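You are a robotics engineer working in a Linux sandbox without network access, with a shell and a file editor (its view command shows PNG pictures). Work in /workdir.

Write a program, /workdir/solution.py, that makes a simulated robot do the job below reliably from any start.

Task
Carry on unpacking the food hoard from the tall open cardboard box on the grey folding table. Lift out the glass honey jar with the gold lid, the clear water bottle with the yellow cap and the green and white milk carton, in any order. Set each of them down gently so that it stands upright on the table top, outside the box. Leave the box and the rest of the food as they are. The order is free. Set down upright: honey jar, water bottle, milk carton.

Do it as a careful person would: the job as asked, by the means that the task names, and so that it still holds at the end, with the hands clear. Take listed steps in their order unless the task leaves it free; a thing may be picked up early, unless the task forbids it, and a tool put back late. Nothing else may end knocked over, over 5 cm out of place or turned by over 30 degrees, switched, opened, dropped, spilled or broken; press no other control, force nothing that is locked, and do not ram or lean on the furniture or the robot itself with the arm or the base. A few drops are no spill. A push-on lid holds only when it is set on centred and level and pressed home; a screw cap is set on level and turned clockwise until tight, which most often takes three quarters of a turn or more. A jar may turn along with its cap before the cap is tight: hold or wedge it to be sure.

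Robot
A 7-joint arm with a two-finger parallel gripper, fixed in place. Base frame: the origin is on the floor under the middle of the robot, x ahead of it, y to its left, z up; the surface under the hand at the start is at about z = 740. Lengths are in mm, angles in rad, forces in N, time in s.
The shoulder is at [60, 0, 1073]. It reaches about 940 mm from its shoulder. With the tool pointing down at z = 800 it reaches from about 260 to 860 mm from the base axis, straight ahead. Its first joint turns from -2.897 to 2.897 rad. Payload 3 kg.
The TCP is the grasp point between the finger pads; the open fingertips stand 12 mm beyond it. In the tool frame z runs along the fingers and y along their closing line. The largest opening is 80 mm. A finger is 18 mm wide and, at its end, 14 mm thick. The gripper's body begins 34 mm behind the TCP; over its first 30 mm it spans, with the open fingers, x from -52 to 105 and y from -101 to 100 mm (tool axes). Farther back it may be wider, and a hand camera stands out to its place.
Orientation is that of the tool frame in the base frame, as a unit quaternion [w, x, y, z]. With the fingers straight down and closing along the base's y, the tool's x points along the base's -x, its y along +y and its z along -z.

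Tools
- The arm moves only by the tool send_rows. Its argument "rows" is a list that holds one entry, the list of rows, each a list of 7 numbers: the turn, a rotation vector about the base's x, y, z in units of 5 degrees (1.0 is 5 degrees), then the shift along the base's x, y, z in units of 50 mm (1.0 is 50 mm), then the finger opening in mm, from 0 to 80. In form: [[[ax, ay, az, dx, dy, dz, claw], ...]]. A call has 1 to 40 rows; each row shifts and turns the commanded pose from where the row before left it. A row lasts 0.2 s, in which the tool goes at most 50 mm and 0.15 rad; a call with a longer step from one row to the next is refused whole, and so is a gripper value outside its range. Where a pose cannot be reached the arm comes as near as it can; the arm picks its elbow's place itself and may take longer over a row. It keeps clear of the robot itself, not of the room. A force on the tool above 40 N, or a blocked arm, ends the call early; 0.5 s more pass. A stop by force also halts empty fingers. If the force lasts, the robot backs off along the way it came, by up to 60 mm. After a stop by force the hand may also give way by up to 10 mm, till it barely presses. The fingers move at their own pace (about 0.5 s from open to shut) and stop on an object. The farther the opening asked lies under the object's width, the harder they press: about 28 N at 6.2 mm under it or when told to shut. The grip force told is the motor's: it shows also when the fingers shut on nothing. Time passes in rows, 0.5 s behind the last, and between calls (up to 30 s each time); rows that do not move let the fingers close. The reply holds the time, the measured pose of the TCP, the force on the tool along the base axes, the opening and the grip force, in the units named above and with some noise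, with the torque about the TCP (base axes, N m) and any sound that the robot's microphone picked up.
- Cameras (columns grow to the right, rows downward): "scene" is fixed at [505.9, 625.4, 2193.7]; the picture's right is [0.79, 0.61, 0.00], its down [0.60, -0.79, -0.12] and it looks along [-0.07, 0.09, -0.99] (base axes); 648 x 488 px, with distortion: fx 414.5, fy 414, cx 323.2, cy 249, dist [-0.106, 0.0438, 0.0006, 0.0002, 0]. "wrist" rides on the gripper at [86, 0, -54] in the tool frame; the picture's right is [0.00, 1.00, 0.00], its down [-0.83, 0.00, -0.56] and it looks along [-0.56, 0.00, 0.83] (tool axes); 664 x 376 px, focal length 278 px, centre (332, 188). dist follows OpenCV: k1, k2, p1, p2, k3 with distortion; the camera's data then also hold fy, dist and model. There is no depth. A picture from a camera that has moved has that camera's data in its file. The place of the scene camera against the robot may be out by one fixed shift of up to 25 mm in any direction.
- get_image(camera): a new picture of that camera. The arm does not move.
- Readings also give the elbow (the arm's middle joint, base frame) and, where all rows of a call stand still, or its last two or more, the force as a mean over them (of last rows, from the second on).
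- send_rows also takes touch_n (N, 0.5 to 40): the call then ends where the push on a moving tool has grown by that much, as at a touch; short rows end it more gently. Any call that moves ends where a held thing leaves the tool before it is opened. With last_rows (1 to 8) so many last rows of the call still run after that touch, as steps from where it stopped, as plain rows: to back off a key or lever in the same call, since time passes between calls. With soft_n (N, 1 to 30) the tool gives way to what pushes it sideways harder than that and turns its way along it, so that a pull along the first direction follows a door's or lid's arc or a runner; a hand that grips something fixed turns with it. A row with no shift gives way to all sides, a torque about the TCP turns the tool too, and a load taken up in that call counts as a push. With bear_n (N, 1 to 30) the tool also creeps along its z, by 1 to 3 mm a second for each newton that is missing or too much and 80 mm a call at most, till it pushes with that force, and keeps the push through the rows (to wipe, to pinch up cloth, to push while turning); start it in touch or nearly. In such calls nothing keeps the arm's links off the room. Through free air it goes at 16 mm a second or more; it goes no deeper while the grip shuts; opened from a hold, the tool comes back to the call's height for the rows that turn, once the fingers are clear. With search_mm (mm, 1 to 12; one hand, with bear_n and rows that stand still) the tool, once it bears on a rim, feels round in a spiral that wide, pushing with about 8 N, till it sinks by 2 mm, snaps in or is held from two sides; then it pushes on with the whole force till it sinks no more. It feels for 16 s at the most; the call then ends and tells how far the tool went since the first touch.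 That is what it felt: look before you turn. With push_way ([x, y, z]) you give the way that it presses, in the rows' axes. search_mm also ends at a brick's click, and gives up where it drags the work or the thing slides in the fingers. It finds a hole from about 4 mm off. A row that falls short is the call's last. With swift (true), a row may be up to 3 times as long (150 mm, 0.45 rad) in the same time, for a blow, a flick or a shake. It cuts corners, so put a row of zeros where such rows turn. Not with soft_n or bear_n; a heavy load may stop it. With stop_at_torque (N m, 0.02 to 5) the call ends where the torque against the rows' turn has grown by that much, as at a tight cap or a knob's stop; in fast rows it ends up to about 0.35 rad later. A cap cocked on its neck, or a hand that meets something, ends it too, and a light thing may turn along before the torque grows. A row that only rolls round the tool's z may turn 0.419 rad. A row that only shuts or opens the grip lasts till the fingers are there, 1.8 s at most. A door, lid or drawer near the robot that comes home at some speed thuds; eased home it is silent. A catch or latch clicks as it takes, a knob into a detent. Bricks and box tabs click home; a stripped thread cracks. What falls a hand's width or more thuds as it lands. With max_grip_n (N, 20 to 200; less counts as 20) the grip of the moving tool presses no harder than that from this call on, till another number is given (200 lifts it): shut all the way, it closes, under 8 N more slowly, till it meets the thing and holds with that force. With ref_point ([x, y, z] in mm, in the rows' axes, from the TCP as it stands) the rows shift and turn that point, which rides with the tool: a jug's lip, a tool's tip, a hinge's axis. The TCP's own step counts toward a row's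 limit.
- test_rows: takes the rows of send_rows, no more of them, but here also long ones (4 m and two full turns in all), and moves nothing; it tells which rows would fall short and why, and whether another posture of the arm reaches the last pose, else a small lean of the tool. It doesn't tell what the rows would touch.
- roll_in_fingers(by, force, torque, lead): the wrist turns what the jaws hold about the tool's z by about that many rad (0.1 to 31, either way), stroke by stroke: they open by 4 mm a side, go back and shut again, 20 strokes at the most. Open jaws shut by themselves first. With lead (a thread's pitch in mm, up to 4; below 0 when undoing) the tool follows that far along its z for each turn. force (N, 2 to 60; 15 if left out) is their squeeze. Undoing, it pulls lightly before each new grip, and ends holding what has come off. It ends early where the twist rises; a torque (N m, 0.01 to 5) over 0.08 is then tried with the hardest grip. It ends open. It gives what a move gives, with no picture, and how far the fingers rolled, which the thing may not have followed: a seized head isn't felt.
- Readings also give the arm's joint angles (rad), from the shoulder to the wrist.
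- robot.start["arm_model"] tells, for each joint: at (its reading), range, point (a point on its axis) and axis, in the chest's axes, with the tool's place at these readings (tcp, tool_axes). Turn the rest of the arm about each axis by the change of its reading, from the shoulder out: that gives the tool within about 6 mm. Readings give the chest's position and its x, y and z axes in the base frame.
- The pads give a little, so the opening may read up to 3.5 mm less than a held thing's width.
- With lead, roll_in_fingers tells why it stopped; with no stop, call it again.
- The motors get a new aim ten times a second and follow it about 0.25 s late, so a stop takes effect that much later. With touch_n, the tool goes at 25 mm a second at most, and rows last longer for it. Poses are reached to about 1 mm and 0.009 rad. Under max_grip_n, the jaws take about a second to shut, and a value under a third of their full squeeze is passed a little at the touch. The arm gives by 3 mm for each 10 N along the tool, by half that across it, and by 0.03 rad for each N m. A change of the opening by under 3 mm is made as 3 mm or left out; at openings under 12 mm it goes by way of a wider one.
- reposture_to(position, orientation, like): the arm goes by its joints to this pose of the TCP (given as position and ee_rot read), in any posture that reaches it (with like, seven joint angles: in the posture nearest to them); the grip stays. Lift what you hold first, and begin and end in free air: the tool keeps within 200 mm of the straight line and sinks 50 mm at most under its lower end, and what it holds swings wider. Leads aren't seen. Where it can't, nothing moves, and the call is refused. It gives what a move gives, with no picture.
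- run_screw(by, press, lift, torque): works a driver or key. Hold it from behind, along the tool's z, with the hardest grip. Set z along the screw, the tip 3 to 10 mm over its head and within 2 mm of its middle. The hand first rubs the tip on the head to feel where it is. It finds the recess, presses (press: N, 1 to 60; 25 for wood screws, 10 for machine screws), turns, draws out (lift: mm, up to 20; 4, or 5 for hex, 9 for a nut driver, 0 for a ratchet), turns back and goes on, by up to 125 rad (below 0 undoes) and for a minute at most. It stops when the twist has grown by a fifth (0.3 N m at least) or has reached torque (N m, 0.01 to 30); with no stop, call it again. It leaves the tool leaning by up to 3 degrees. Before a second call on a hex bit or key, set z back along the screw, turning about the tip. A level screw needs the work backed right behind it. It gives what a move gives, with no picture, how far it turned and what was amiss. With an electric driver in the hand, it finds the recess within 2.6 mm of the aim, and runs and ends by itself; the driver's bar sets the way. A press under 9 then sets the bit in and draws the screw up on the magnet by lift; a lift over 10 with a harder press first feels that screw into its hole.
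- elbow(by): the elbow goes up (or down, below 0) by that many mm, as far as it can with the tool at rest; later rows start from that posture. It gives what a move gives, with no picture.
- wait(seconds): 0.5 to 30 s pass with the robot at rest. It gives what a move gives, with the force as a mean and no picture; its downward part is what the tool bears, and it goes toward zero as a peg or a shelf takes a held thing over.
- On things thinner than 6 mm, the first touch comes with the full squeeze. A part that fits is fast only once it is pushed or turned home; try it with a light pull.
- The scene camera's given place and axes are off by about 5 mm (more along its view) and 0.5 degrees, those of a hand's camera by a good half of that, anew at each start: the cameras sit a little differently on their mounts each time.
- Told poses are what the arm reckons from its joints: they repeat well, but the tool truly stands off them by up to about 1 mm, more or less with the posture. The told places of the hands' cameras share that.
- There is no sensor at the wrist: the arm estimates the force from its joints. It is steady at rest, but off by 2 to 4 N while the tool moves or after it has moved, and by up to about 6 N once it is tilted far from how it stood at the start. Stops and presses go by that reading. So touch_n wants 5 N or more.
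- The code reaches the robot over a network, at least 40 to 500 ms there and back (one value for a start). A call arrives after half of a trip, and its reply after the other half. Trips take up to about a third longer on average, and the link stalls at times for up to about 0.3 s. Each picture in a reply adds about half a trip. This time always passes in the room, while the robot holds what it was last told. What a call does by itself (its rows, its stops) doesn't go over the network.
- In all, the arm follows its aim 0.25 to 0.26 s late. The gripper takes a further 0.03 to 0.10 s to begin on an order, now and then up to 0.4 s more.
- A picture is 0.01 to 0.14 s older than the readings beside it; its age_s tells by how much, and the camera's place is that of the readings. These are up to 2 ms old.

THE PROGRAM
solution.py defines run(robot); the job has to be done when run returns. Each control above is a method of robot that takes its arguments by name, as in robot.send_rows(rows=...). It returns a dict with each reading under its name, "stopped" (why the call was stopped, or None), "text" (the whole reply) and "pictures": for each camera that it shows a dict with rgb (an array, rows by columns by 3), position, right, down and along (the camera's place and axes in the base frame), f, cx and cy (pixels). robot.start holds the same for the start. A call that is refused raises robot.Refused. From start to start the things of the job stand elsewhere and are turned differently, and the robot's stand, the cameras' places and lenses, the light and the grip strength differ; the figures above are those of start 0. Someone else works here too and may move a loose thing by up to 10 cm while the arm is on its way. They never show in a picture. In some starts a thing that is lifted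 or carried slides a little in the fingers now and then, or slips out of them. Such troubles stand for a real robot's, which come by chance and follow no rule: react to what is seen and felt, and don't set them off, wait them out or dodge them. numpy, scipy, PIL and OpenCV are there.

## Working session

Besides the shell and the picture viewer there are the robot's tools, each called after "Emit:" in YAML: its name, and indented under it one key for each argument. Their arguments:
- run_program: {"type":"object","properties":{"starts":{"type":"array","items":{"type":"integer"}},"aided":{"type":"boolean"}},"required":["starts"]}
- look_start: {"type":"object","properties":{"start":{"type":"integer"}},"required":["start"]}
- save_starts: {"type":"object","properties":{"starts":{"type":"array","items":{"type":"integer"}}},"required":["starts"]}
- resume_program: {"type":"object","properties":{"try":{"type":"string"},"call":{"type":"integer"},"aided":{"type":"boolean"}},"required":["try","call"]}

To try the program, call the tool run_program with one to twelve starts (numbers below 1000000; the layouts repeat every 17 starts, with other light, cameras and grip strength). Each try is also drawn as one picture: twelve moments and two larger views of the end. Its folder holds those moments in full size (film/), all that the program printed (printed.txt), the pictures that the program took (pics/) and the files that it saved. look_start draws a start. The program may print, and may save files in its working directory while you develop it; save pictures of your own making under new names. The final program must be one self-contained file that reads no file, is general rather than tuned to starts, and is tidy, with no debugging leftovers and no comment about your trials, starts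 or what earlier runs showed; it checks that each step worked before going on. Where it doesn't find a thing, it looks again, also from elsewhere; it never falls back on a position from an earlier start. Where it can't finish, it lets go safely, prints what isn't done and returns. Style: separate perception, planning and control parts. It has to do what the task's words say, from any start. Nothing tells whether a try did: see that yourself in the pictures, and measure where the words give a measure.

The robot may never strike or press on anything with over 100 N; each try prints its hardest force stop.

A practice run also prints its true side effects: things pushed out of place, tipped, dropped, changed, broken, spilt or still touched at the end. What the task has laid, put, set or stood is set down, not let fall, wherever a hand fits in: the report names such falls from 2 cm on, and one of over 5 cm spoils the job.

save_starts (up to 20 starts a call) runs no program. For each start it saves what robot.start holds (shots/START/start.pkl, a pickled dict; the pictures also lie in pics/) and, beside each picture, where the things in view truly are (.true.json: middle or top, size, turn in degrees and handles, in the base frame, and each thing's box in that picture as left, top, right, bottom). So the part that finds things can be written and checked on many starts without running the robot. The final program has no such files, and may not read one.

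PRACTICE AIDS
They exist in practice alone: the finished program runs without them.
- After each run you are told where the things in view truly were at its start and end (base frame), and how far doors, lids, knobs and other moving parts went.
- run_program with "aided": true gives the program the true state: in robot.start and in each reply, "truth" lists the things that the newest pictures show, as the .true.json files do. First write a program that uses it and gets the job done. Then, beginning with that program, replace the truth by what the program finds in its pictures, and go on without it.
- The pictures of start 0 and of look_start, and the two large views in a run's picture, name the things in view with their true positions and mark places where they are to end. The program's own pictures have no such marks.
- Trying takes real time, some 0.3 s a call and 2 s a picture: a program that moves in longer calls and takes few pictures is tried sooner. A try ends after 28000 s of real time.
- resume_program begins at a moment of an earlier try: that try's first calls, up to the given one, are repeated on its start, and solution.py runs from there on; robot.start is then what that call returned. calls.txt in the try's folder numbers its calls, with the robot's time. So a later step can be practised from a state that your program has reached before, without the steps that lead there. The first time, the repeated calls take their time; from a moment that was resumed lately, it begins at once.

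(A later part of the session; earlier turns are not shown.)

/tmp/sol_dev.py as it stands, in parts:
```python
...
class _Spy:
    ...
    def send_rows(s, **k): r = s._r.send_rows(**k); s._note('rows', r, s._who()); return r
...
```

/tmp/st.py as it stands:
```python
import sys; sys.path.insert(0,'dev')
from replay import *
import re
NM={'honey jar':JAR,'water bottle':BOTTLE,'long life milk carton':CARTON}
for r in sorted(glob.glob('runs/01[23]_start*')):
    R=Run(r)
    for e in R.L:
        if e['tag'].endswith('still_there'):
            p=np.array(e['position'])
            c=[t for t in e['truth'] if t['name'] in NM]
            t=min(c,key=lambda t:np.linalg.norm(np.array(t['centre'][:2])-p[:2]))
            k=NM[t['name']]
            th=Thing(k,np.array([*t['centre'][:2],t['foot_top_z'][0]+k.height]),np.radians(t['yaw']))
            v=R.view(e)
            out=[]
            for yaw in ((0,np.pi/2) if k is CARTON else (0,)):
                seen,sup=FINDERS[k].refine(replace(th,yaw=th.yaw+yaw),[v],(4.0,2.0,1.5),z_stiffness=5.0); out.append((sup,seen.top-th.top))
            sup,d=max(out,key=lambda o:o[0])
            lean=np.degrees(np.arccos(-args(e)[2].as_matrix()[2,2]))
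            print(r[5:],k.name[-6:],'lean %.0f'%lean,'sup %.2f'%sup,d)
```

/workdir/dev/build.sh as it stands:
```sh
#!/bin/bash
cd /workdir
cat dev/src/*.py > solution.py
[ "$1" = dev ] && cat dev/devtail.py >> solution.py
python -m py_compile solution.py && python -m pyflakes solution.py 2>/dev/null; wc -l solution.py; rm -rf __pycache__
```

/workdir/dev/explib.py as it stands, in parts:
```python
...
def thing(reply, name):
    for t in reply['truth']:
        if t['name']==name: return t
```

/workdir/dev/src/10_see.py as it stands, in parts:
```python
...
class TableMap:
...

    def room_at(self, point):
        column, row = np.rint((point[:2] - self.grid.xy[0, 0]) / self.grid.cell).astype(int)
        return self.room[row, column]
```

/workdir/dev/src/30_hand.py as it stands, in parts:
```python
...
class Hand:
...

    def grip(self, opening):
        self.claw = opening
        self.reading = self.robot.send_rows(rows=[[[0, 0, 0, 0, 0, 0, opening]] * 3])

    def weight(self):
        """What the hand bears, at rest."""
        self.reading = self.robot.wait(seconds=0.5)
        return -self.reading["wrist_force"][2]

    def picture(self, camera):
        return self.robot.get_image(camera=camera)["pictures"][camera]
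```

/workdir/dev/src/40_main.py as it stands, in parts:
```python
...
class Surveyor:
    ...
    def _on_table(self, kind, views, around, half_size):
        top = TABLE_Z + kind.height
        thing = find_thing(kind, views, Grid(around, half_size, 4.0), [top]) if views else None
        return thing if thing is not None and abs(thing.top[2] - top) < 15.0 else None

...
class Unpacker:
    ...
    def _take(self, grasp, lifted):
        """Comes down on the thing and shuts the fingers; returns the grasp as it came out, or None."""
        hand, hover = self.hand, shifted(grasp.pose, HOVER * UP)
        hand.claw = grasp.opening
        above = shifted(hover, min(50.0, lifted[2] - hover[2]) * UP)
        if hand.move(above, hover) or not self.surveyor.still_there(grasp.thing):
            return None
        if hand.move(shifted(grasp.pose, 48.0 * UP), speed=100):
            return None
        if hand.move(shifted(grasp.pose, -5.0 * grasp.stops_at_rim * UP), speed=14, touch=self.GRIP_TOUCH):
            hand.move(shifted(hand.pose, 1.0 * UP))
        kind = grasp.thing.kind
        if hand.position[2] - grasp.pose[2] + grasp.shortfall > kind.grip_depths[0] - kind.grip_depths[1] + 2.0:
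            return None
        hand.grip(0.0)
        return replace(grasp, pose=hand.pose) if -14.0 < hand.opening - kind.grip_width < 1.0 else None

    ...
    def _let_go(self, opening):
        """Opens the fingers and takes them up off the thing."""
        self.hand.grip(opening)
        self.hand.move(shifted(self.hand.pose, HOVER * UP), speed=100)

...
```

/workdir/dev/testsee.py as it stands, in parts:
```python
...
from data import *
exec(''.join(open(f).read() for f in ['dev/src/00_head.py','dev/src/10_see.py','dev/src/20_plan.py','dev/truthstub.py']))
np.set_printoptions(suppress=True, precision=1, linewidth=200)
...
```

View /tmp/a.png

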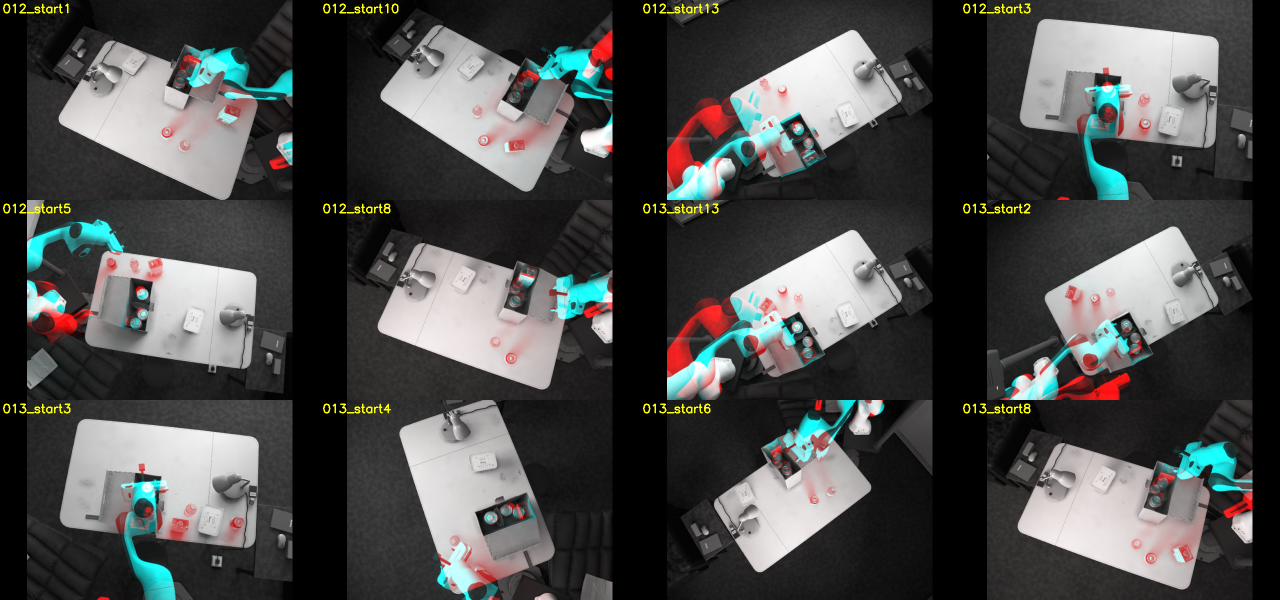

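```bash
cd /workdir; python - <<'E'
import re
p='dev/src/30_hand.py'; s=open(p).read()
a=s.index('    def weight(self):'); b=s.index('    def picture(')
s=s[:a]+'''    def release(self, opening):
        """Opens by small steps with pauses, so that a held thing settles between the fingers."""
        steps = [min(self.opening + slack, opening) for slack in (4.0, 7.5, 11.0)] if self.is_holding else []
        self.claw = opening
        self.reading = self.robot.send_rows(rows=[[[0, 0, 0, 0, 0, 0, claw] for claw in (*steps, opening) for _ in range(4)]])

'''+s[b:]
s=s.replace('''    def grip(self, opening):
        self.claw = opening
        self.reading = self.robot.send_rows(rows=[[[0, 0, 0, 0, 0, 0, opening]] * 3])
''','''    def shut(self):
        self.claw = 0.0
        self.reading = self.robot.send_rows(rows=[[[0, 0, 0, 0, 0, 0, self.claw]] * 3])
''')
open(p,'w').write(s.rstrip('\n')+'\n')
p='dev/src/40_main.py'; s=open(p).read()
s=s.replace('hand.grip(0.0)','hand.shut()').replace('self.hand.grip(opening)','self.hand.release(opening)')
s=s.replace('abs(thing.top[2] - top) < 15.0','abs(thing.top[2] - top) < 30.0')
s=s.replace('''z_stiffness=5.0)
        return support > 0.4 and np.linalg.norm(seen.top - thing.top) < 4.0''','''z_stiffness=0.7)
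        return support > 0.3 and np.linalg.norm(seen.top - thing.top) < 5.0''')
open(p,'w').write(s)
p='dev/src/10_see.py'; s=open(p).read()
a=s.index('\n    def room_at(')
s=s[:a]
open(p,'w').write(s)
E
tail -c 300 dev/src/10_see.py; head -c 100 dev/src/40_main.py | od -c | head -3; sed -i 's/z_stiffness=5.0/z_stiffness=0.7/' /tmp/st.py; python /tmp/st.py | grep jar; dev/build.sh dev
```

```text
turn (harmless[flaws] & ~printed).astype(np.float32)

    def spots(self, least_room):
        """Places, a finger's width apart, that have this much room, and their room."""
        xy, room = self.grid.xy[::4, ::4], self.room[::4, ::4]
        return xy[room > least_room], room[room > least_room]
0000000  \n  \n   @   d   a   t   a   c   l   a   s   s   (   f   r   o
0000020   z   e   n   =   T   r   u   e   )  \n   c   l   a   s   s    
0000040   S   c   e   n   e   :  \n                   b   o   x   :    
012_start1 ey jar lean 25 sup 0.94 [0.6 0.7 2.9]
012_start10 ey jar lean 0 sup 0.73 [0.5 0.8 0.9]
012_start13 ey jar lean 0 sup 0.90 [0.1 0.3 1.2]
012_start3 ey jar lean 25 sup 0.77 [-1.3  0.3  0.3]
012_start5 ey jar lean 0 sup 0.92 [ 0.2 -0.2  1.3]
012_start8 ey jar lean 0 sup 0.75 [0.2 0.1 1.4]
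013_start13 ey jar lean 0 sup 0.85 [-0.1  0.4  1. ]
013_start13 ey jar lean 0 sup 0.90 [-1.  -0.3  1.1]
013_start2 ey jar lean 5 sup 0.92 [-1.   0.2  1.5]
013_start3 ey jar lean 25 sup 0.73 [-2.   0.3 -0.1]
013_start4 ey jar lean 0 sup 0.83 [ 0.  -0.4  1.5]
013_start6 ey jar lean 25 sup 0.75 [1.2 0.  2.2]
013_start6 ey jar lean 25 sup 0.75 [ 1.  -0.2  2. ]
013_start8 ey jar lean 0 sup 0.81 [ 0.4 -0.1  1.4]
1343 solution.py
```

Emit:
run_program:
  starts: [7,9,11,12,14,15,16,17,18,22]
  aided: true

```text
start 7: the program ran to its end; ended at 246 s after 106 calls; force stops 0; side effects: none; picture: runs/016_start7/film.png
truly, at the start (base frame, mm): honey jar middle [471.0, 597.0, 1011.0], turned -135.0 degrees; folding table top [590.0, 810.0, 740.0], turned -135.0 degrees; water bottle middle [568.0, 529.0, 960.0], turned -135.0 degrees; long life milk carton middle [588.0, 452.0, 955.0], turned -135.0 degrees; tuck flap middle [360.0, 397.0, 1047.0], turned to 3.0 degrees (shut 0.0, open 90.0); cardboard box lid middle [416.0, 444.0, 1029.0], turned to 180.1 degrees (shut 0.0, open 180.0); lid middle [471.0, 597.0, 1056.0], turned -135.0 degrees; lid middle [568.0, 529.0, 1063.0], turned -135.0 degrees; lid middle [588.0, 452.0, 1054.0], turned -135.0 degrees
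truly, at the end (base frame, mm): honey jar middle [162.0, 740.0, 788.0], turned -169.0 degrees; folding table top [590.0, 810.0, 740.0], turned -135.0 degrees; water bottle middle [60.0, 600.0, 846.0], turned -91.0 degrees; long life milk carton middle [302.0, 781.0, 841.0], turned -107.0 degrees; cardboard box lid middle [416.0, 444.0, 1028.0], turned to 180.4 degrees (shut 0.0, open 180.0); locking tongue middle [591.0, 608.0, 1017.0], turned to -6.0 degrees (shut 0.0, open 60.0); locking tab middle [583.0, 600.0, 1001.0], turned to -0.1 degrees (shut 0.0, open 90.0); tuck flap middle [360.0, 397.0, 1046.0], turned to 3.0 degrees (shut 0.0, open 90.0); can of kidney beans middle [474.0, 602.0, 908.0], turned -25.0 degrees; tall cardboard box middle [520.0, 540.0, 885.0], turned -135.0 degrees; lid middle [302.0, 781.0, 941.0], turned -107.0 degrees; trail meal pouch middle [507.0, 553.0, 838.0], turned -135.0 degrees; can of kidney beans middle [475.0, 603.0, 798.0], turned -95.0 degrees; can of tomatoes middle [568.0, 529.0, 798.0], turned -135.0 degrees; can of tomatoes middle [588.0, 452.0, 798.0], turned -135.0 degrees; lid middle [60.0, 600.0, 950.0], turned -91.0 degrees
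truly, parts that move: tuck flap turns from 0 (shut) to 90 (open) degrees: 3 at the start, 3 to 3 on the way, 3 at the end; cardboard box lid turns from 0 (shut) to 180 (open) degrees: 180.1 at the start, 180.1 to 180.4 on the way, 180.4 at the end; locking tongue turns from 0 (shut) to 60 (open) degrees: -6 at the start, -6 to -6 on the way, -6 at the end; locking tab turns from 0 (shut) to 90 (open) degrees: -0 at the start, -0.1 to -0 on the way, -0.1 at the end
Done: the honey jar, the water bottle and the milk carton stand on the table.

start 9: the program ran to its end; ended at 247 s after 120 calls; force stops 0; side effects: none; picture: runs/016_start9/film.png
truly, at the start (base frame, mm): honey jar middle [576.0, 523.0, 1011.0], turned -135.0 degrees; folding table top [590.0, 739.0, 740.0], turned -135.0 degrees; water bottle middle [672.0, 454.0, 960.0], turned -135.0 degrees; long life milk carton middle [693.0, 377.0, 955.0], turned -135.0 degrees; tuck flap middle [464.0, 322.0, 1047.0], turned to 3.0 degrees (shut 0.0, open 90.0); cardboard box lid middle [521.0, 369.0, 1029.0], turned to 180.1 degrees (shut 0.0, open 180.0); lid middle [576.0, 522.0, 1056.0], turned -135.0 degrees; lid middle [693.0, 377.0, 1054.0], turned -135.0 degrees; lid middle [672.0, 454.0, 1063.0], turned -135.0 degrees
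truly, at the end (base frame, mm): honey jar middle [305.0, 626.0, 788.0], turned -97.0 degrees; folding table top [590.0, 739.0, 740.0], turned -135.0 degrees; water bottle middle [236.0, 726.0, 846.0], turned -95.0 degrees; long life milk carton middle [426.0, 766.0, 841.0], turned -116.0 degrees; cardboard box lid middle [521.0, 369.0, 1028.0], turned to 180.4 degrees (shut 0.0, open 180.0); tuck flap middle [464.0, 322.0, 1047.0], turned to 3.0 degrees (shut 0.0, open 90.0); locking tongue middle [696.0, 533.0, 1017.0], turned to -6.0 degrees (shut 0.0, open 60.0); locking tab middle [687.0, 525.0, 1001.0], turned to -0.1 degrees (shut 0.0, open 90.0); can of kidney beans middle [579.0, 527.0, 908.0], turned -25.0 degrees; tall cardboard box middle [625.0, 465.0, 885.0], turned -135.0 degrees; lid middle [426.0, 766.0, 941.0], turned -116.0 degrees; trail meal pouch middle [612.0, 478.0, 838.0], turned -135.0 degrees; can of tomatoes middle [672.0, 454.0, 798.0], turned -135.0 degrees; lid middle [305.0, 626.0, 832.0], turned -97.0 degrees; lid middle [236.0, 726.0, 950.0], turned -95.0 degrees; can of tomatoes middle [693.0, 377.0, 798.0], turned -135.0 degrees
truly, parts that move: tuck flap turns from 0 (shut) to 90 (open) degrees: 3 at the start, 3 to 3 on the way, 3 at the end; cardboard box lid turns from 0 (shut) to 180 (open) degrees: 180.1 at the start, 180.1 to 180.4 on the way, 180.4 at the end; locking tongue turns from 0 (shut) to 60 (open) degrees: -6 at the start, -6 to -6 on the way, -6 at the end; locking tab turns from 0 (shut) to 90 (open) degrees: -0 at the start, -0.1 to -0 on the way, -0.1 at the end
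Done: the honey jar, the water bottle and the milk carton stand on the table.

start 11: the program ran to its end; ended at 223 s after 117 calls; force stops 0; side effects: none; picture: runs/016_start11/film.png
truly, at the start (base frame, mm): honey jar middle [493.0, 511.0, 1011.0], turned -135.0 degrees; folding table top [590.0, 810.0, 740.0], turned -135.0 degrees; water bottle middle [590.0, 443.0, 960.0], turned -135.0 degrees; long life milk carton middle [611.0, 366.0, 955.0], turned -135.0 degrees; tuck flap middle [382.0, 311.0, 1047.0], turned to 3.0 degrees (shut 0.0, open 90.0); cardboard box lid middle [439.0, 358.0, 1029.0], turned to 180.1 degrees (shut 0.0, open 180.0); lid middle [493.0, 511.0, 1056.0], turned -135.0 degrees
truly, at the end (base frame, mm): honey jar middle [183.0, 736.0, 788.0], turned -179.0 degrees; folding table top [590.0, 810.0, 740.0], turned -135.0 degrees; water bottle middle [324.0, 695.0, 846.0], turned -106.0 degrees; long life milk carton middle [181.0, 556.0, 841.0], turned -102.0 degrees; cardboard box lid middle [439.0, 358.0, 1028.0], turned to 180.4 degrees (shut 0.0, open 180.0); tuck flap middle [382.0, 311.0, 1047.0], turned to 3.0 degrees (shut 0.0, open 90.0); locking tongue middle [614.0, 522.0, 1017.0], turned to -6.0 degrees (shut 0.0, open 60.0); locking tab middle [605.0, 513.0, 1001.0], turned to -0.1 degrees (shut 0.0, open 90.0); can of kidney beans middle [497.0, 516.0, 908.0], turned -25.0 degrees; tall cardboard box middle [543.0, 454.0, 885.0], turned -135.0 degrees; lid middle [324.0, 696.0, 950.0], turned -106.0 degrees; lid middle [181.0, 556.0, 941.0], turned -102.0 degrees; trail meal pouch middle [530.0, 467.0, 838.0], turned -135.0 degrees; can of tomatoes middle [590.0, 443.0, 798.0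], turned -135.0 degrees; can of tomatoes middle [611.0, 366.0, 798.0], turned -135.0 degrees
truly, parts that move: tuck flap turns from 0 (shut) to 90 (open) degrees: 3 at the start, 3 to 3 on the way, 3 at the end; cardboard box lid turns from 0 (shut) to 180 (open) degrees: 180.1 at the start, 180.1 to 180.4 on the way, 180.4 at the end; locking tongue turns from 0 (shut) to 60 (open) degrees: -6 at the start, -6 to -6 on the way, -6 at the end; locking tab turns from 0 (shut) to 90 (open) degrees: -0 at the start, -0.1 to -0 on the way, -0.1 at the end
Done: the honey jar, the water bottle and the milk carton stand on the table.

start 12: the program ran to its end; ended at 238 s after 138 calls; force stops 0; side effects: none; picture: runs/016_start12/film.png
truly, at the start (base frame, mm): honey jar middle [655.0, 91.0, 1011.0], turned 180.0 degrees; folding table top [890.0, 155.0, 740.0], turned -180.0 degrees; water bottle middle [675.0, -26.0, 960.0], turned 180.0 degrees; long life milk carton middle [635.0, -94.0, 955.0], turned -180.0 degrees; lid middle [655.0, 91.0, 1056.0], turned -180.0 degrees; tuck flap middle [435.0, 28.0, 1047.0], turned to 3.0 degrees (shut 0.0, open 90.0); cardboard box lid middle [508.0, 21.0, 1029.0], turned to 180.1 degrees (shut 0.0, open 180.0); lid middle [675.0, -26.0, 1063.0], turned 180.0 degrees; lid middle [635.0, -94.0, 1054.0], turned -180.0 degrees; locking tongue middle [748.0, 14.0, 1017.0], turned to -6.0 degrees (shut 0.0, open 60.0); locking tab middle [736.0, 14.0, 1001.0], turned to -0.0 degrees (shut 0.0, open 90.0); can of kidney beans middle [661.0, 92.0, 908.0], turned -70.0 degrees; tall cardboard box middle [650.0, 16.0, 885.0], turned -180.0 degrees
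truly, at the end (base frame, mm): honey jar middle [691.0, 394.0, 788.0], turned -157.0 degrees; folding table top [890.0, 155.0, 740.0], turned -180.0 degrees; water bottle middle [828.0, 265.0, 846.0], turned -171.0 degrees; long life milk carton middle [510.0, 336.0, 841.0], turned -144.0 degrees; cardboard box lid middle [508.0, 21.0, 1028.0], turned to 180.4 degrees (shut 0.0, open 180.0); locking tongue middle [748.0, 14.0, 1017.0], turned to -6.0 degrees (shut 0.0, open 60.0); locking tab middle [736.0, 14.0, 1001.0], turned to -0.1 degrees (shut 0.0, open 90.0); tuck flap middle [435.0, 28.0, 1046.0], turned to 3.0 degrees (shut 0.0, open 90.0); can of kidney beans middle [661.0, 92.0, 908.0], turned -70.0 degrees; tall cardboard box middle [650.0, 16.0, 885.0], turned -180.0 degrees; trail meal pouch middle [650.0, 34.0, 838.0], turned -180.0 degrees; can of tomatoes middle [635.0, -95.0, 798.0], turned -180.0 degrees; can of tomatoes middle [676.0, -25.0, 798.0], turned 180.0 degrees; can of kidney beans middle [662.0, 92.0, 798.0], turned -140.0 degrees
truly, parts that move: tuck flap turns from 0 (shut) to 90 (open) degrees: 3 at the start, 3 to 3 on the way, 3 at the end; cardboard box lid turns from 0 (shut) to 180 (open) degrees: 180.1 at the start, 180.1 to 180.4 on the way, 180.4 at the end; locking tongue turns from 0 (shut) to 60 (open) degrees: -6 at the start, -6 to -6 on the way, -6 at the end; locking tab turns from 0 (shut) to 90 (open) degrees: -0 at the start, -0.1 to -0 on the way, -0.1 at the end
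The milk carton did not get to its place; looking again.
Done: the honey jar, the water bottle and the milk carton stand on the table.

start 14: the program ran to its end; ended at 269 s after 117 calls; force stops 0; side effects: none; picture: runs/016_start14/film.png
truly, at the start (base frame, mm): honey jar middle [544.0, 491.0, 1011.0], turned -135.0 degrees; folding table top [590.0, 739.0, 740.0], turned -135.0 degrees; water bottle middle [641.0, 422.0, 960.0], turned -135.0 degrees; long life milk carton middle [661.0, 345.0, 955.0], turned -135.0 degrees; tuck flap middle [433.0, 290.0, 1047.0], turned to 3.0 degrees (shut 0.0, open 90.0); cardboard box lid middle [489.0, 337.0, 1029.0], turned to 180.1 degrees (shut 0.0, open 180.0); lid middle [661.0, 345.0, 1054.0], turned -135.0 degrees
truly, at the end (base frame, mm): honey jar middle [234.0, 713.0, 788.0], turned -104.0 degrees; folding table top [590.0, 739.0, 740.0], turned -135.0 degrees; water bottle middle [437.0, 742.0, 846.0], turned -125.0 degrees; long life milk carton middle [213.0, 512.0, 841.0], turned -107.0 degrees; lid middle [213.0, 512.0, 941.0], turned -107.0 degrees; lid middle [437.0, 742.0, 950.0], turned -125.0 degrees; lid middle [234.0, 713.0, 832.0], turned -104.0 degrees
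truly, parts that move: tuck flap turns from 0 (shut) to 90 (open) degrees: 3 at the start, 3 to 3 on the way, 3 at the end; cardboard box lid turns from 0 (shut) to 180 (open) degrees: 180.1 at the start, 180.1 to 180.6 on the way, 180.6 at the end; locking tongue turns from 0 (shut) to 60 (open) degrees: -6 at the start, -6 to -6 on the way, -6 at the end; locking tab turns from 0 (shut) to 90 (open) degrees: -0 at the start, -0.1 to -0 on the way, -0.1 at the end
Done: the honey jar, the water bottle and the milk carton stand on the table.

start 15: the program ran to its end; ended at 273 s after 126 calls; force stops 0; side effects: none; picture: runs/016_start15/film.png
truly, at the start (base frame, mm): honey jar middle [-12.0, 778.0, 1011.0], turned -90.0 degrees; folding table top [-155.0, 890.0, 740.0], turned -90.0 degrees; water bottle middle [105.0, 798.0, 960.0], turned -90.0 degrees; long life milk carton middle [174.0, 758.0, 955.0], turned -90.0 degrees; tuck flap middle [51.0, 558.0, 1047.0], turned to 3.0 degrees (shut 0.0, open 90.0); cardboard box lid middle [58.0, 631.0, 1029.0], turned to 180.1 degrees (shut 0.0, open 180.0); lid middle [-12.0, 778.0, 1056.0], turned -90.0 degrees; lid middle [174.0, 758.0, 1054.0], turned -90.0 degrees; lid middle [105.0, 798.0, 1063.0], turned -90.0 degrees; locking tab middle [65.0, 859.0, 1001.0], turned to -0.0 degrees (shut 0.0, open 90.0); locking tongue middle [65.0, 871.0, 1017.0], turned to -6.0 degrees (shut 0.0, open 60.0); can of kidney beans middle [-13.0, 784.0, 908.0], turned 20.0 degrees
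truly, at the end (base frame, mm): honey jar middle [-295.0, 655.0, 788.0], turned -73.0 degrees; folding table top [-155.0, 890.0, 740.0], turned -90.0 degrees; water bottle middle [-399.0, 574.0, 846.0], turned -50.0 degrees; long life milk carton middle [-256.0, 473.0, 841.0], turned -56.0 degrees; cardboard box lid middle [58.0, 631.0, 1028.0], turned to 180.5 degrees (shut 0.0, open 180.0); locking tongue middle [65.0, 871.0, 1017.0], turned to -6.0 degrees (shut 0.0, open 60.0); locking tab middle [65.0, 859.0, 1001.0], turned to -0.1 degrees (shut 0.0, open 90.0); tuck flap middle [51.0, 558.0, 1046.0], turned to 3.0 degrees (shut 0.0, open 90.0); can of kidney beans middle [-13.0, 784.0, 908.0], turned 20.0 degrees; tall cardboard box middle [63.0, 773.0, 885.0], turned -90.0 degrees; trail meal pouch middle [45.0, 773.0, 838.0], turned -90.0 degrees; can of kidney beans middle [-13.0, 785.0, 798.0], turned -50.0 degrees; can of tomatoes middle [105.0, 798.0, 798.0], turned -90.0 degrees; lid middle [-256.0, 473.0, 941.0], turned -56.0 degrees; can of tomatoes middle [174.0, 758.0, 798.0], turned -90.0 degrees
truly, parts that move: tuck flap turns from 0 (shut) to 90 (open) degrees: 3 at the start, 3 to 3 on the way, 3 at the end; cardboard box lid turns from 0 (shut) to 180 (open) degrees: 180.1 at the start, 180.1 to 180.5 on the way, 180.5 at the end; locking tab turns from 0 (shut) to 90 (open) degrees: -0 at the start, -0.1 to -0 on the way, -0.1 at the end; locking tongue turns from 0 (shut) to 60 (open) degrees: -6 at the start, -6 to -6 on the way, -6 at the end
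Done: the honey jar, the water bottle and the milk carton stand on the table.

start 16: the program ran to its end; ended at 249 s after 126 calls; force stops 0; side effects: none; picture: runs/016_start16/film.png
truly, at the start (base frame, mm): honey jar middle [573.0, 591.0, 1011.0], turned -135.0 degrees; folding table top [590.0, 810.0, 740.0], turned -135.0 degrees; water bottle middle [669.0, 522.0, 960.0], turned -135.0 degrees; long life milk carton middle [690.0, 445.0, 955.0], turned -135.0 degrees; tuck flap middle [462.0, 390.0, 1047.0], turned to 3.0 degrees (shut 0.0, open 90.0); cardboard box lid middle [518.0, 437.0, 1029.0], turned to 180.1 degrees (shut 0.0, open 180.0); lid middle [573.0, 590.0, 1056.0], turned -135.0 degrees; lid middle [669.0, 522.0, 1063.0], turned -135.0 degrees
truly, at the end (base frame, mm): honey jar middle [281.0, 698.0, 788.0], turned -116.0 degrees; folding table top [590.0, 810.0, 740.0], turned -135.0 degrees; water bottle middle [364.0, 816.0, 846.0], turned -108.0 degrees; long life milk carton middle [122.0, 696.0, 841.0], turned -95.0 degrees; cardboard box lid middle [518.0, 437.0, 1028.0], turned to 180.7 degrees (shut 0.0, open 180.0); locking tongue middle [693.0, 601.0, 1017.0], turned to -6.0 degrees (shut 0.0, open 60.0); tuck flap middle [461.0, 390.0, 1046.0], turned to 3.0 degrees (shut 0.0, open 90.0); locking tab middle [684.0, 593.0, 1001.0], turned to -0.1 degrees (shut 0.0, open 90.0); can of kidney beans middle [576.0, 596.0, 908.0], turned -25.0 degrees; tall cardboard box middle [622.0, 534.0, 885.0], turned -135.0 degrees; lid middle [364.0, 816.0, 950.0], turned -108.0 degrees; trail meal pouch middle [609.0, 546.0, 838.0], turned -135.0 degrees; can of kidney beans middle [576.0, 596.0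, 798.0], turned -95.0 degrees; can of tomatoes middle [669.0, 522.0, 798.0], turned -135.0 degrees; can of tomatoes middle [690.0, 445.0, 798.0], turned -135.0 degrees; lid middle [281.0, 698.0, 832.0], turned -116.0 degrees
truly, parts that move: tuck flap turns from 0 (shut) to 90 (open) degrees: 3 at the start, 3 to 3 on the way, 3 at the end; cardboard box lid turns from 0 (shut) to 180 (open) degrees: 180.1 at the start, 180.1 to 180.7 on the way, 180.7 at the end; locking tongue turns from 0 (shut) to 60 (open) degrees: -6 at the start, -6 to -6 on the way, -6 at the end; locking tab turns from 0 (shut) to 90 (open) degrees: -0 at the start, -0.1 to -0 on the way, -0.1 at the end
Done: the honey jar, the water bottle and the milk carton stand on the table.

start 17: the program ran to its end; ended at 209 s after 119 calls; force stops 0; side effects: water was dropped, not set down; water bottle was let fall 6 cm into its place; picture: runs/016_start17/film.png
truly, at the start (base frame, mm): honey jar middle [519.0, 479.0, 1011.0], turned -135.0 degrees; folding table top [555.0, 774.0, 740.0], turned -135.0 degrees; water bottle middle [616.0, 410.0, 960.0], turned -135.0 degrees; long life milk carton middle [636.0, 333.0, 955.0], turned -135.0 degrees; tuck flap middle [408.0, 278.0, 1047.0], turned to 3.0 degrees (shut 0.0, open 90.0); cardboard box lid middle [464.0, 325.0, 1029.0], turned to 180.1 degrees (shut 0.0, open 180.0); lid middle [519.0, 479.0, 1056.0], turned -135.0 degrees
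truly, at the end (base frame, mm): honey jar middle [169.0, 723.0, 788.0], turned -103.0 degrees; folding table top [555.0, 774.0, 740.0], turned -135.0 degrees; water bottle middle [367.0, 672.0, 846.0], turned -100.0 degrees; long life milk carton middle [230.0, 564.0, 841.0], turned -106.0 degrees; cardboard box lid middle [464.0, 325.0, 1028.0], turned to 180.4 degrees (shut 0.0, open 180.0); tuck flap middle [408.0, 278.0, 1047.0], turned to 3.0 degrees (shut 0.0, open 90.0); locking tongue middle [639.0, 489.0, 1017.0], turned to -6.0 degrees (shut 0.0, open 60.0); locking tab middle [631.0, 481.0, 1001.0], turned to -0.1 degrees (shut 0.0, open 90.0); can of kidney beans middle [523.0, 484.0, 908.0], turned -25.0 degrees; lid middle [367.0, 672.0, 950.0], turned -100.0 degrees; tall cardboard box middle [569.0, 421.0, 885.0], turned -135.0 degrees; lid middle [230.0, 564.0, 941.0], turned -106.0 degrees; trail meal pouch middle [556.0, 434.0, 838.0], turned -135.0 degrees; can of tomatoes middle [616.0, 410.0, 798.0], turned -135.0 degrees; can of tomatoes middle [636.0, 333.0, 798.0], turned -135.0 degrees
truly, parts that move: tuck flap turns from 0 (shut) to 90 (open) degrees: 3 at the start, 3 to 3 on the way, 3 at the end; cardboard box lid turns from 0 (shut) to 180 (open) degrees: 180.1 at the start, 180.1 to 180.4 on the way, 180.4 at the end; locking tongue turns from 0 (shut) to 60 (open) degrees: -6 at the start, -6 to -6 on the way, -6 at the end; locking tab turns from 0 (shut) to 90 (open) degrees: -0 at the start, -0.1 to -0 on the way, -0.1 at the end
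The water bottle did not get to its place; looking again.
Done: the honey jar, the water bottle and the milk carton stand on the table.

start 18: the program ran to its end; ended at 238 s after 126 calls; force stops 0; side effects: none; picture: runs/016_start18/film.png
truly, at the start (base frame, mm): honey jar middle [642.0, 589.0, 1011.0], turned -135.0 degrees; folding table top [590.0, 739.0, 740.0], turned -135.0 degrees; water bottle middle [739.0, 520.0, 960.0], turned -135.0 degrees; long life milk carton middle [759.0, 443.0, 955.0], turned -135.0 degrees
truly, at the end (base frame, mm): honey jar middle [414.0, 757.0, 788.0], turned -116.0 degrees; folding table top [590.0, 739.0, 740.0], turned -135.0 degrees; water bottle middle [293.0, 692.0, 846.0], turned -101.0 degrees; long life milk carton middle [393.0, 332.0, 841.0], turned -135.0 degrees; cardboard box lid middle [587.0, 435.0, 1028.0], turned to 181.0 degrees (shut 0.0, open 180.0); tuck flap middle [531.0, 388.0, 1045.0], turned to 3.0 degrees (shut 0.0, open 90.0); locking tongue middle [762.0, 600.0, 1017.0], turned to -6.0 degrees (shut 0.0, open 60.0); locking tab middle [754.0, 591.0, 1001.0], turned to -0.1 degrees (shut 0.0, open 90.0); can of kidney beans middle [645.0, 594.0, 908.0], turned -25.0 degrees; tall cardboard box middle [691.0, 532.0, 885.0], turned -135.0 degrees; trail meal pouch middle [678.0, 545.0, 838.0], turned -135.0 degrees; can of kidney beans middle [646.0, 595.0, 798.0], turned -95.0 degrees; lid middle [293.0, 692.0, 950.0], turned -100.0 degrees; can of tomatoes middle [739.0, 521.0, 798.0], turned -135.0 degrees; lid middle [414.0, 757.0, 832.0], turned -116.0 degrees; can of tomatoes middle [759.0, 444.0, 798.0], turned -135.0 degrees
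truly, parts that move: cardboard box lid turns from 0 (shut) to 180 (open) degrees: 180.1 at the start, 180.1 to 181 on the way, 181 at the end; tuck flap turns from 0 (shut) to 90 (open) degrees: 3 at the start, 3 to 3 on the way, 3 at the end; locking tongue turns from 0 (shut) to 60 (open) degrees: -6 at the start, -6 to -6 on the way, -6 at the end; locking tab turns from 0 (shut) to 90 (open) degrees: -0 at the start, -0.1 to -0 on the way, -0.1 at the end
Done: the honey jar, the water bottle and the milk carton stand on the table.

start 22: the program ran to its end; ended at 223 s after 116 calls; force stops 0; side effects: none; picture: runs/016_start22/film.png
truly, at the start (base frame, mm): honey jar middle [411.0, 587.0, 1011.0], turned -135.0 degrees; folding table top [590.0, 739.0, 740.0], turned -135.0 degrees; water bottle middle [508.0, 518.0, 960.0], turned -135.0 degrees; long life milk carton middle [528.0, 441.0, 955.0], turned -135.0 degrees; tuck flap middle [300.0, 386.0, 1047.0], turned to 3.0 degrees (shut 0.0, open 90.0); lid middle [528.0, 441.0, 1054.0], turned -135.0 degrees; cardboard box lid middle [356.0, 433.0, 1029.0], turned to 180.1 degrees (shut 0.0, open 180.0); lid middle [508.0, 518.0, 1063.0], turned -135.0 degrees; lid middle [411.0, 587.0, 1056.0], turned -135.0 degrees
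truly, at the end (base frame, mm): honey jar middle [59.0, 590.0, 788.0], turned -105.0 degrees; folding table top [590.0, 739.0, 740.0], turned -135.0 degrees; water bottle middle [164.0, 669.0, 846.0], turned 164.0 degrees; long life milk carton middle [278.0, 790.0, 841.0], turned -105.0 degrees; cardboard box lid middle [356.0, 433.0, 1028.0], turned to 180.5 degrees (shut 0.0, open 180.0); locking tongue middle [531.0, 598.0, 1017.0], turned to -6.0 degrees (shut 0.0, open 60.0); locking tab middle [522.0, 589.0, 1001.0], turned to -0.1 degrees (shut 0.0, open 90.0); tuck flap middle [299.0, 386.0, 1046.0], turned to 3.0 degrees (shut 0.0, open 90.0); can of kidney beans middle [414.0, 592.0, 908.0], turned -25.0 degrees; tall cardboard box middle [460.0, 530.0, 885.0], turned -135.0 degrees; trail meal pouch middle [447.0, 543.0, 838.0], turned -135.0 degrees; can of tomatoes middle [528.0, 441.0, 798.0], turned -135.0 degrees; can of tomatoes middle [508.0, 518.0, 798.0], turned -135.0 degrees; can of kidney beans middle [415.0, 592.0, 798.0], turned -95.0 degrees
truly, parts that move: tuck flap turns from 0 (shut) to 90 (open) degrees: 3 at the start, 3 to 3 on the way, 3 at the end; cardboard box lid turns from 0 (shut) to 180 (open) degrees: 180.1 at the start, 180.1 to 180.5 on the way, 180.5 at the end; locking tongue turns from 0 (shut) to 60 (open) degrees: -6 at the start, -6 to -6 on the way, -6 at the end; locking tab turns from 0 (shut) to 90 (open) degrees: -0 at the start, -0.1 to -0 on the way, -0.1 at the end
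Done: the honey jar, the water bottle and the milk carton stand on the table.
```

```bash
cd /workdir; grep -A12 "HANDLE water" runs/016_start17/log.txt | cut -c1-230; echo; grep -B6 -A3 "left the tool" runs/016_start12/log.txt | cut -c1-230; echo; grep -c REFUSED runs/016*/log.txt; grep -h "^HANDLE" runs/016*/log.txt | awk '{print $3,$NF}' | sort | awk '{a[$1]=a[$1]" "$2} END{for(k in a)print k,a[k]}'
```

```text
HANDLE water bottle [ 615.5  412.1 1048.7] h 0 lean 5 open 42.0 short 0.0 rim False place [368.8 684.1 937. ] merit 47
  22 take rows t37 [615.8, 412.1, 1118.9] o 42.0 g 0.0 F [-0.9, 1.1, -0.3] q3 -0.1  bot rel [   0   -2 -159] foot 853 tilt 0 
  24 take rows t39 [615.8, 411.4, 1097.3] o 42.0 g 0.0 F [-2.0, 0.7, 0.6] q3 -0.1  bot rel [   0   -1 -137] foot 853 tilt 0 
  25 take rows t44 [616.3, 411.6, 1048.2] o 42.0 g 0.1 F [0.9, 0.8, -0.7] q3 -0.1  bot rel [  0  -2 -88] foot 853 tilt 0 
  26 take rows t45 [616.3, 411.5, 1048.5] o 26.3 g 39.0 F [1.1, 0.5, -0.3] q3 -0.1  bot rel [  0  -2 -88] foot 853 tilt 0 
  27 lift rows t47 [616.0, 411.5, 1060.5] o 25.8 g 38.6 F [0.2, 0.5, -5.5] q3 -0.1  bot rel [  0  -2 -90] foot 864 tilt 0 
  28 lift rows t50 [616.6, 411.4, 1260.0] o 25.8 g 39.0 F [-0.4, 0.7, -5.4] q3 -0.0  bot rel [  1   1 -90] foot 1063 tilt 2 
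  29 deliver rows t56 [366.8, 681.2, 985.1] o 0.0 g 30.9 F [-0.3, 0.1, -0.2] q3 0.1  bot rel [   1   -8 -138] foot 740 tilt 1 stopped in row 27: the held thing left the tool; the commanded pose is
  30 let_go rows t57 [366.8, 681.0, 984.6] o 41.7 g 0.0 F [-0.8, 0.1, -0.4] q3 0.1  bot rel [   0   -9 -139] foot 740 tilt 0 
  31 let_go rows t59 [367.4, 681.5, 1055.1] o 41.7 g 0.2 F [0.3, -0.1, -1.1] q3 0.2  bot rel [   0  -10 -209] foot 740 tilt 0 
SURVEY t74 ('in', ['jar [-0.6  2.1 -1.4]', 'car [ 0.4  1.  -1.7]'], 'out', ['bot [-2.1  1.6 -2.4]'], 3, 'lamp', 0)
HANDLE honey jar [ 518.4  481.1 1033.6] h 0 lean 0 open 80.0 short 0.0 rim False place [168.5 724.  812. ] merit 47
  46 take rows t78 [518.6, 480.7, 1104.2] o 79.8 g 0.1 F [-0.6, 1.1, -0.3] q3 0.0  jar rel [  0  -2 -93] foot 963 tilt 0 

HANDLE milk carton [ 635.7  -79.9 1031. ] h 8 lean 0 open 72.0 short 1.0 rim False place [510.5 336.2 917. ] merit 42
  93 take rows t164 [636.2, -80.0, 1100.7] o 71.7 g 0.1 F [-0.5, 0.8, 1.0] q3 -0.1  car rel [  -1    0 -146] foot 853 tilt 0 
  95 take rows t165 [636.4, -80.1, 1078.9] o 71.7 g 0.2 F [-0.4, 1.2, -0.5] q3 -0.1  car rel [  -1    0 -124] foot 853 tilt 0 
  96 take rows t170 [636.2, -79.9, 1030.0] o 71.7 g 0.0 F [-0.3, 0.2, -0.6] q3 -0.1  car rel [ -1   0 -75] foot 853 tilt 0 
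  97 take rows t171 [636.1, -80.0, 1030.1] o 58.9 g 43.8 F [-0.3, 0.3, -0.6] q3 -0.1  car rel [ -1  -1 -75] foot 853 tilt 0 
  98 lift rows t173 [636.1, -79.8, 1042.3] o 58.9 g 43.9 F [-0.1, 0.7, -6.6] q3 -0.1  car rel [ -1  -1 -75] foot 866 tilt 0 
  99 lift rows t174 [635.6, -80.0, 1138.9] o 0.0 g 32.2 F [0.5, 0.0, 0.0] q3 -0.1  car rel [  -4    0 -184] foot 853 tilt 0 stopped in row 6: the held thing left the tool; the commanded pose is 
  100 let_go rows t176 [635.6, -80.0, 1138.9] o 72.3 g 0.1 F [0.6, 0.0, -0.7] q3 -0.1  car rel [  -4    0 -184] foot 853 tilt 0 
  101 let_go rows t178 [635.5, -80.1, 1208.7] o 72.3 g 0.0 F [1.5, -0.2, -0.2] q3 -0.1  car rel [  -4    0 -254] foot 853 tilt 0 
SURVEY t191 ('in', ['car [ 0.9 -0.3 -0.1]'], 'out', ['jar [ 2.1 -0.7 -0.8]', 'bot [ 2.3 -0.3 -1.1]'], 3, 'lamp', 3)

runs/016_start11/log.txt:0
runs/016_start12/log.txt:0
runs/016_start14/log.txt:0
runs/016_start15/log.txt:10
runs/016_start16/log.txt:0
runs/016_start17/log.txt:0
runs/016_start18/log.txt:0
runs/016_start22/log.txt:0
runs/016_start7/log.txt:0
runs/016_start9/log.txt:0
jar  26 32 38 38 47 47 47 48 48 49
carton  21 27 28 31 32 33 34 35 37 37 37 38 38 39 40 40 41 42 42 42 42
bottle  29 34 34 38 38 42 44 44 47 47
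```

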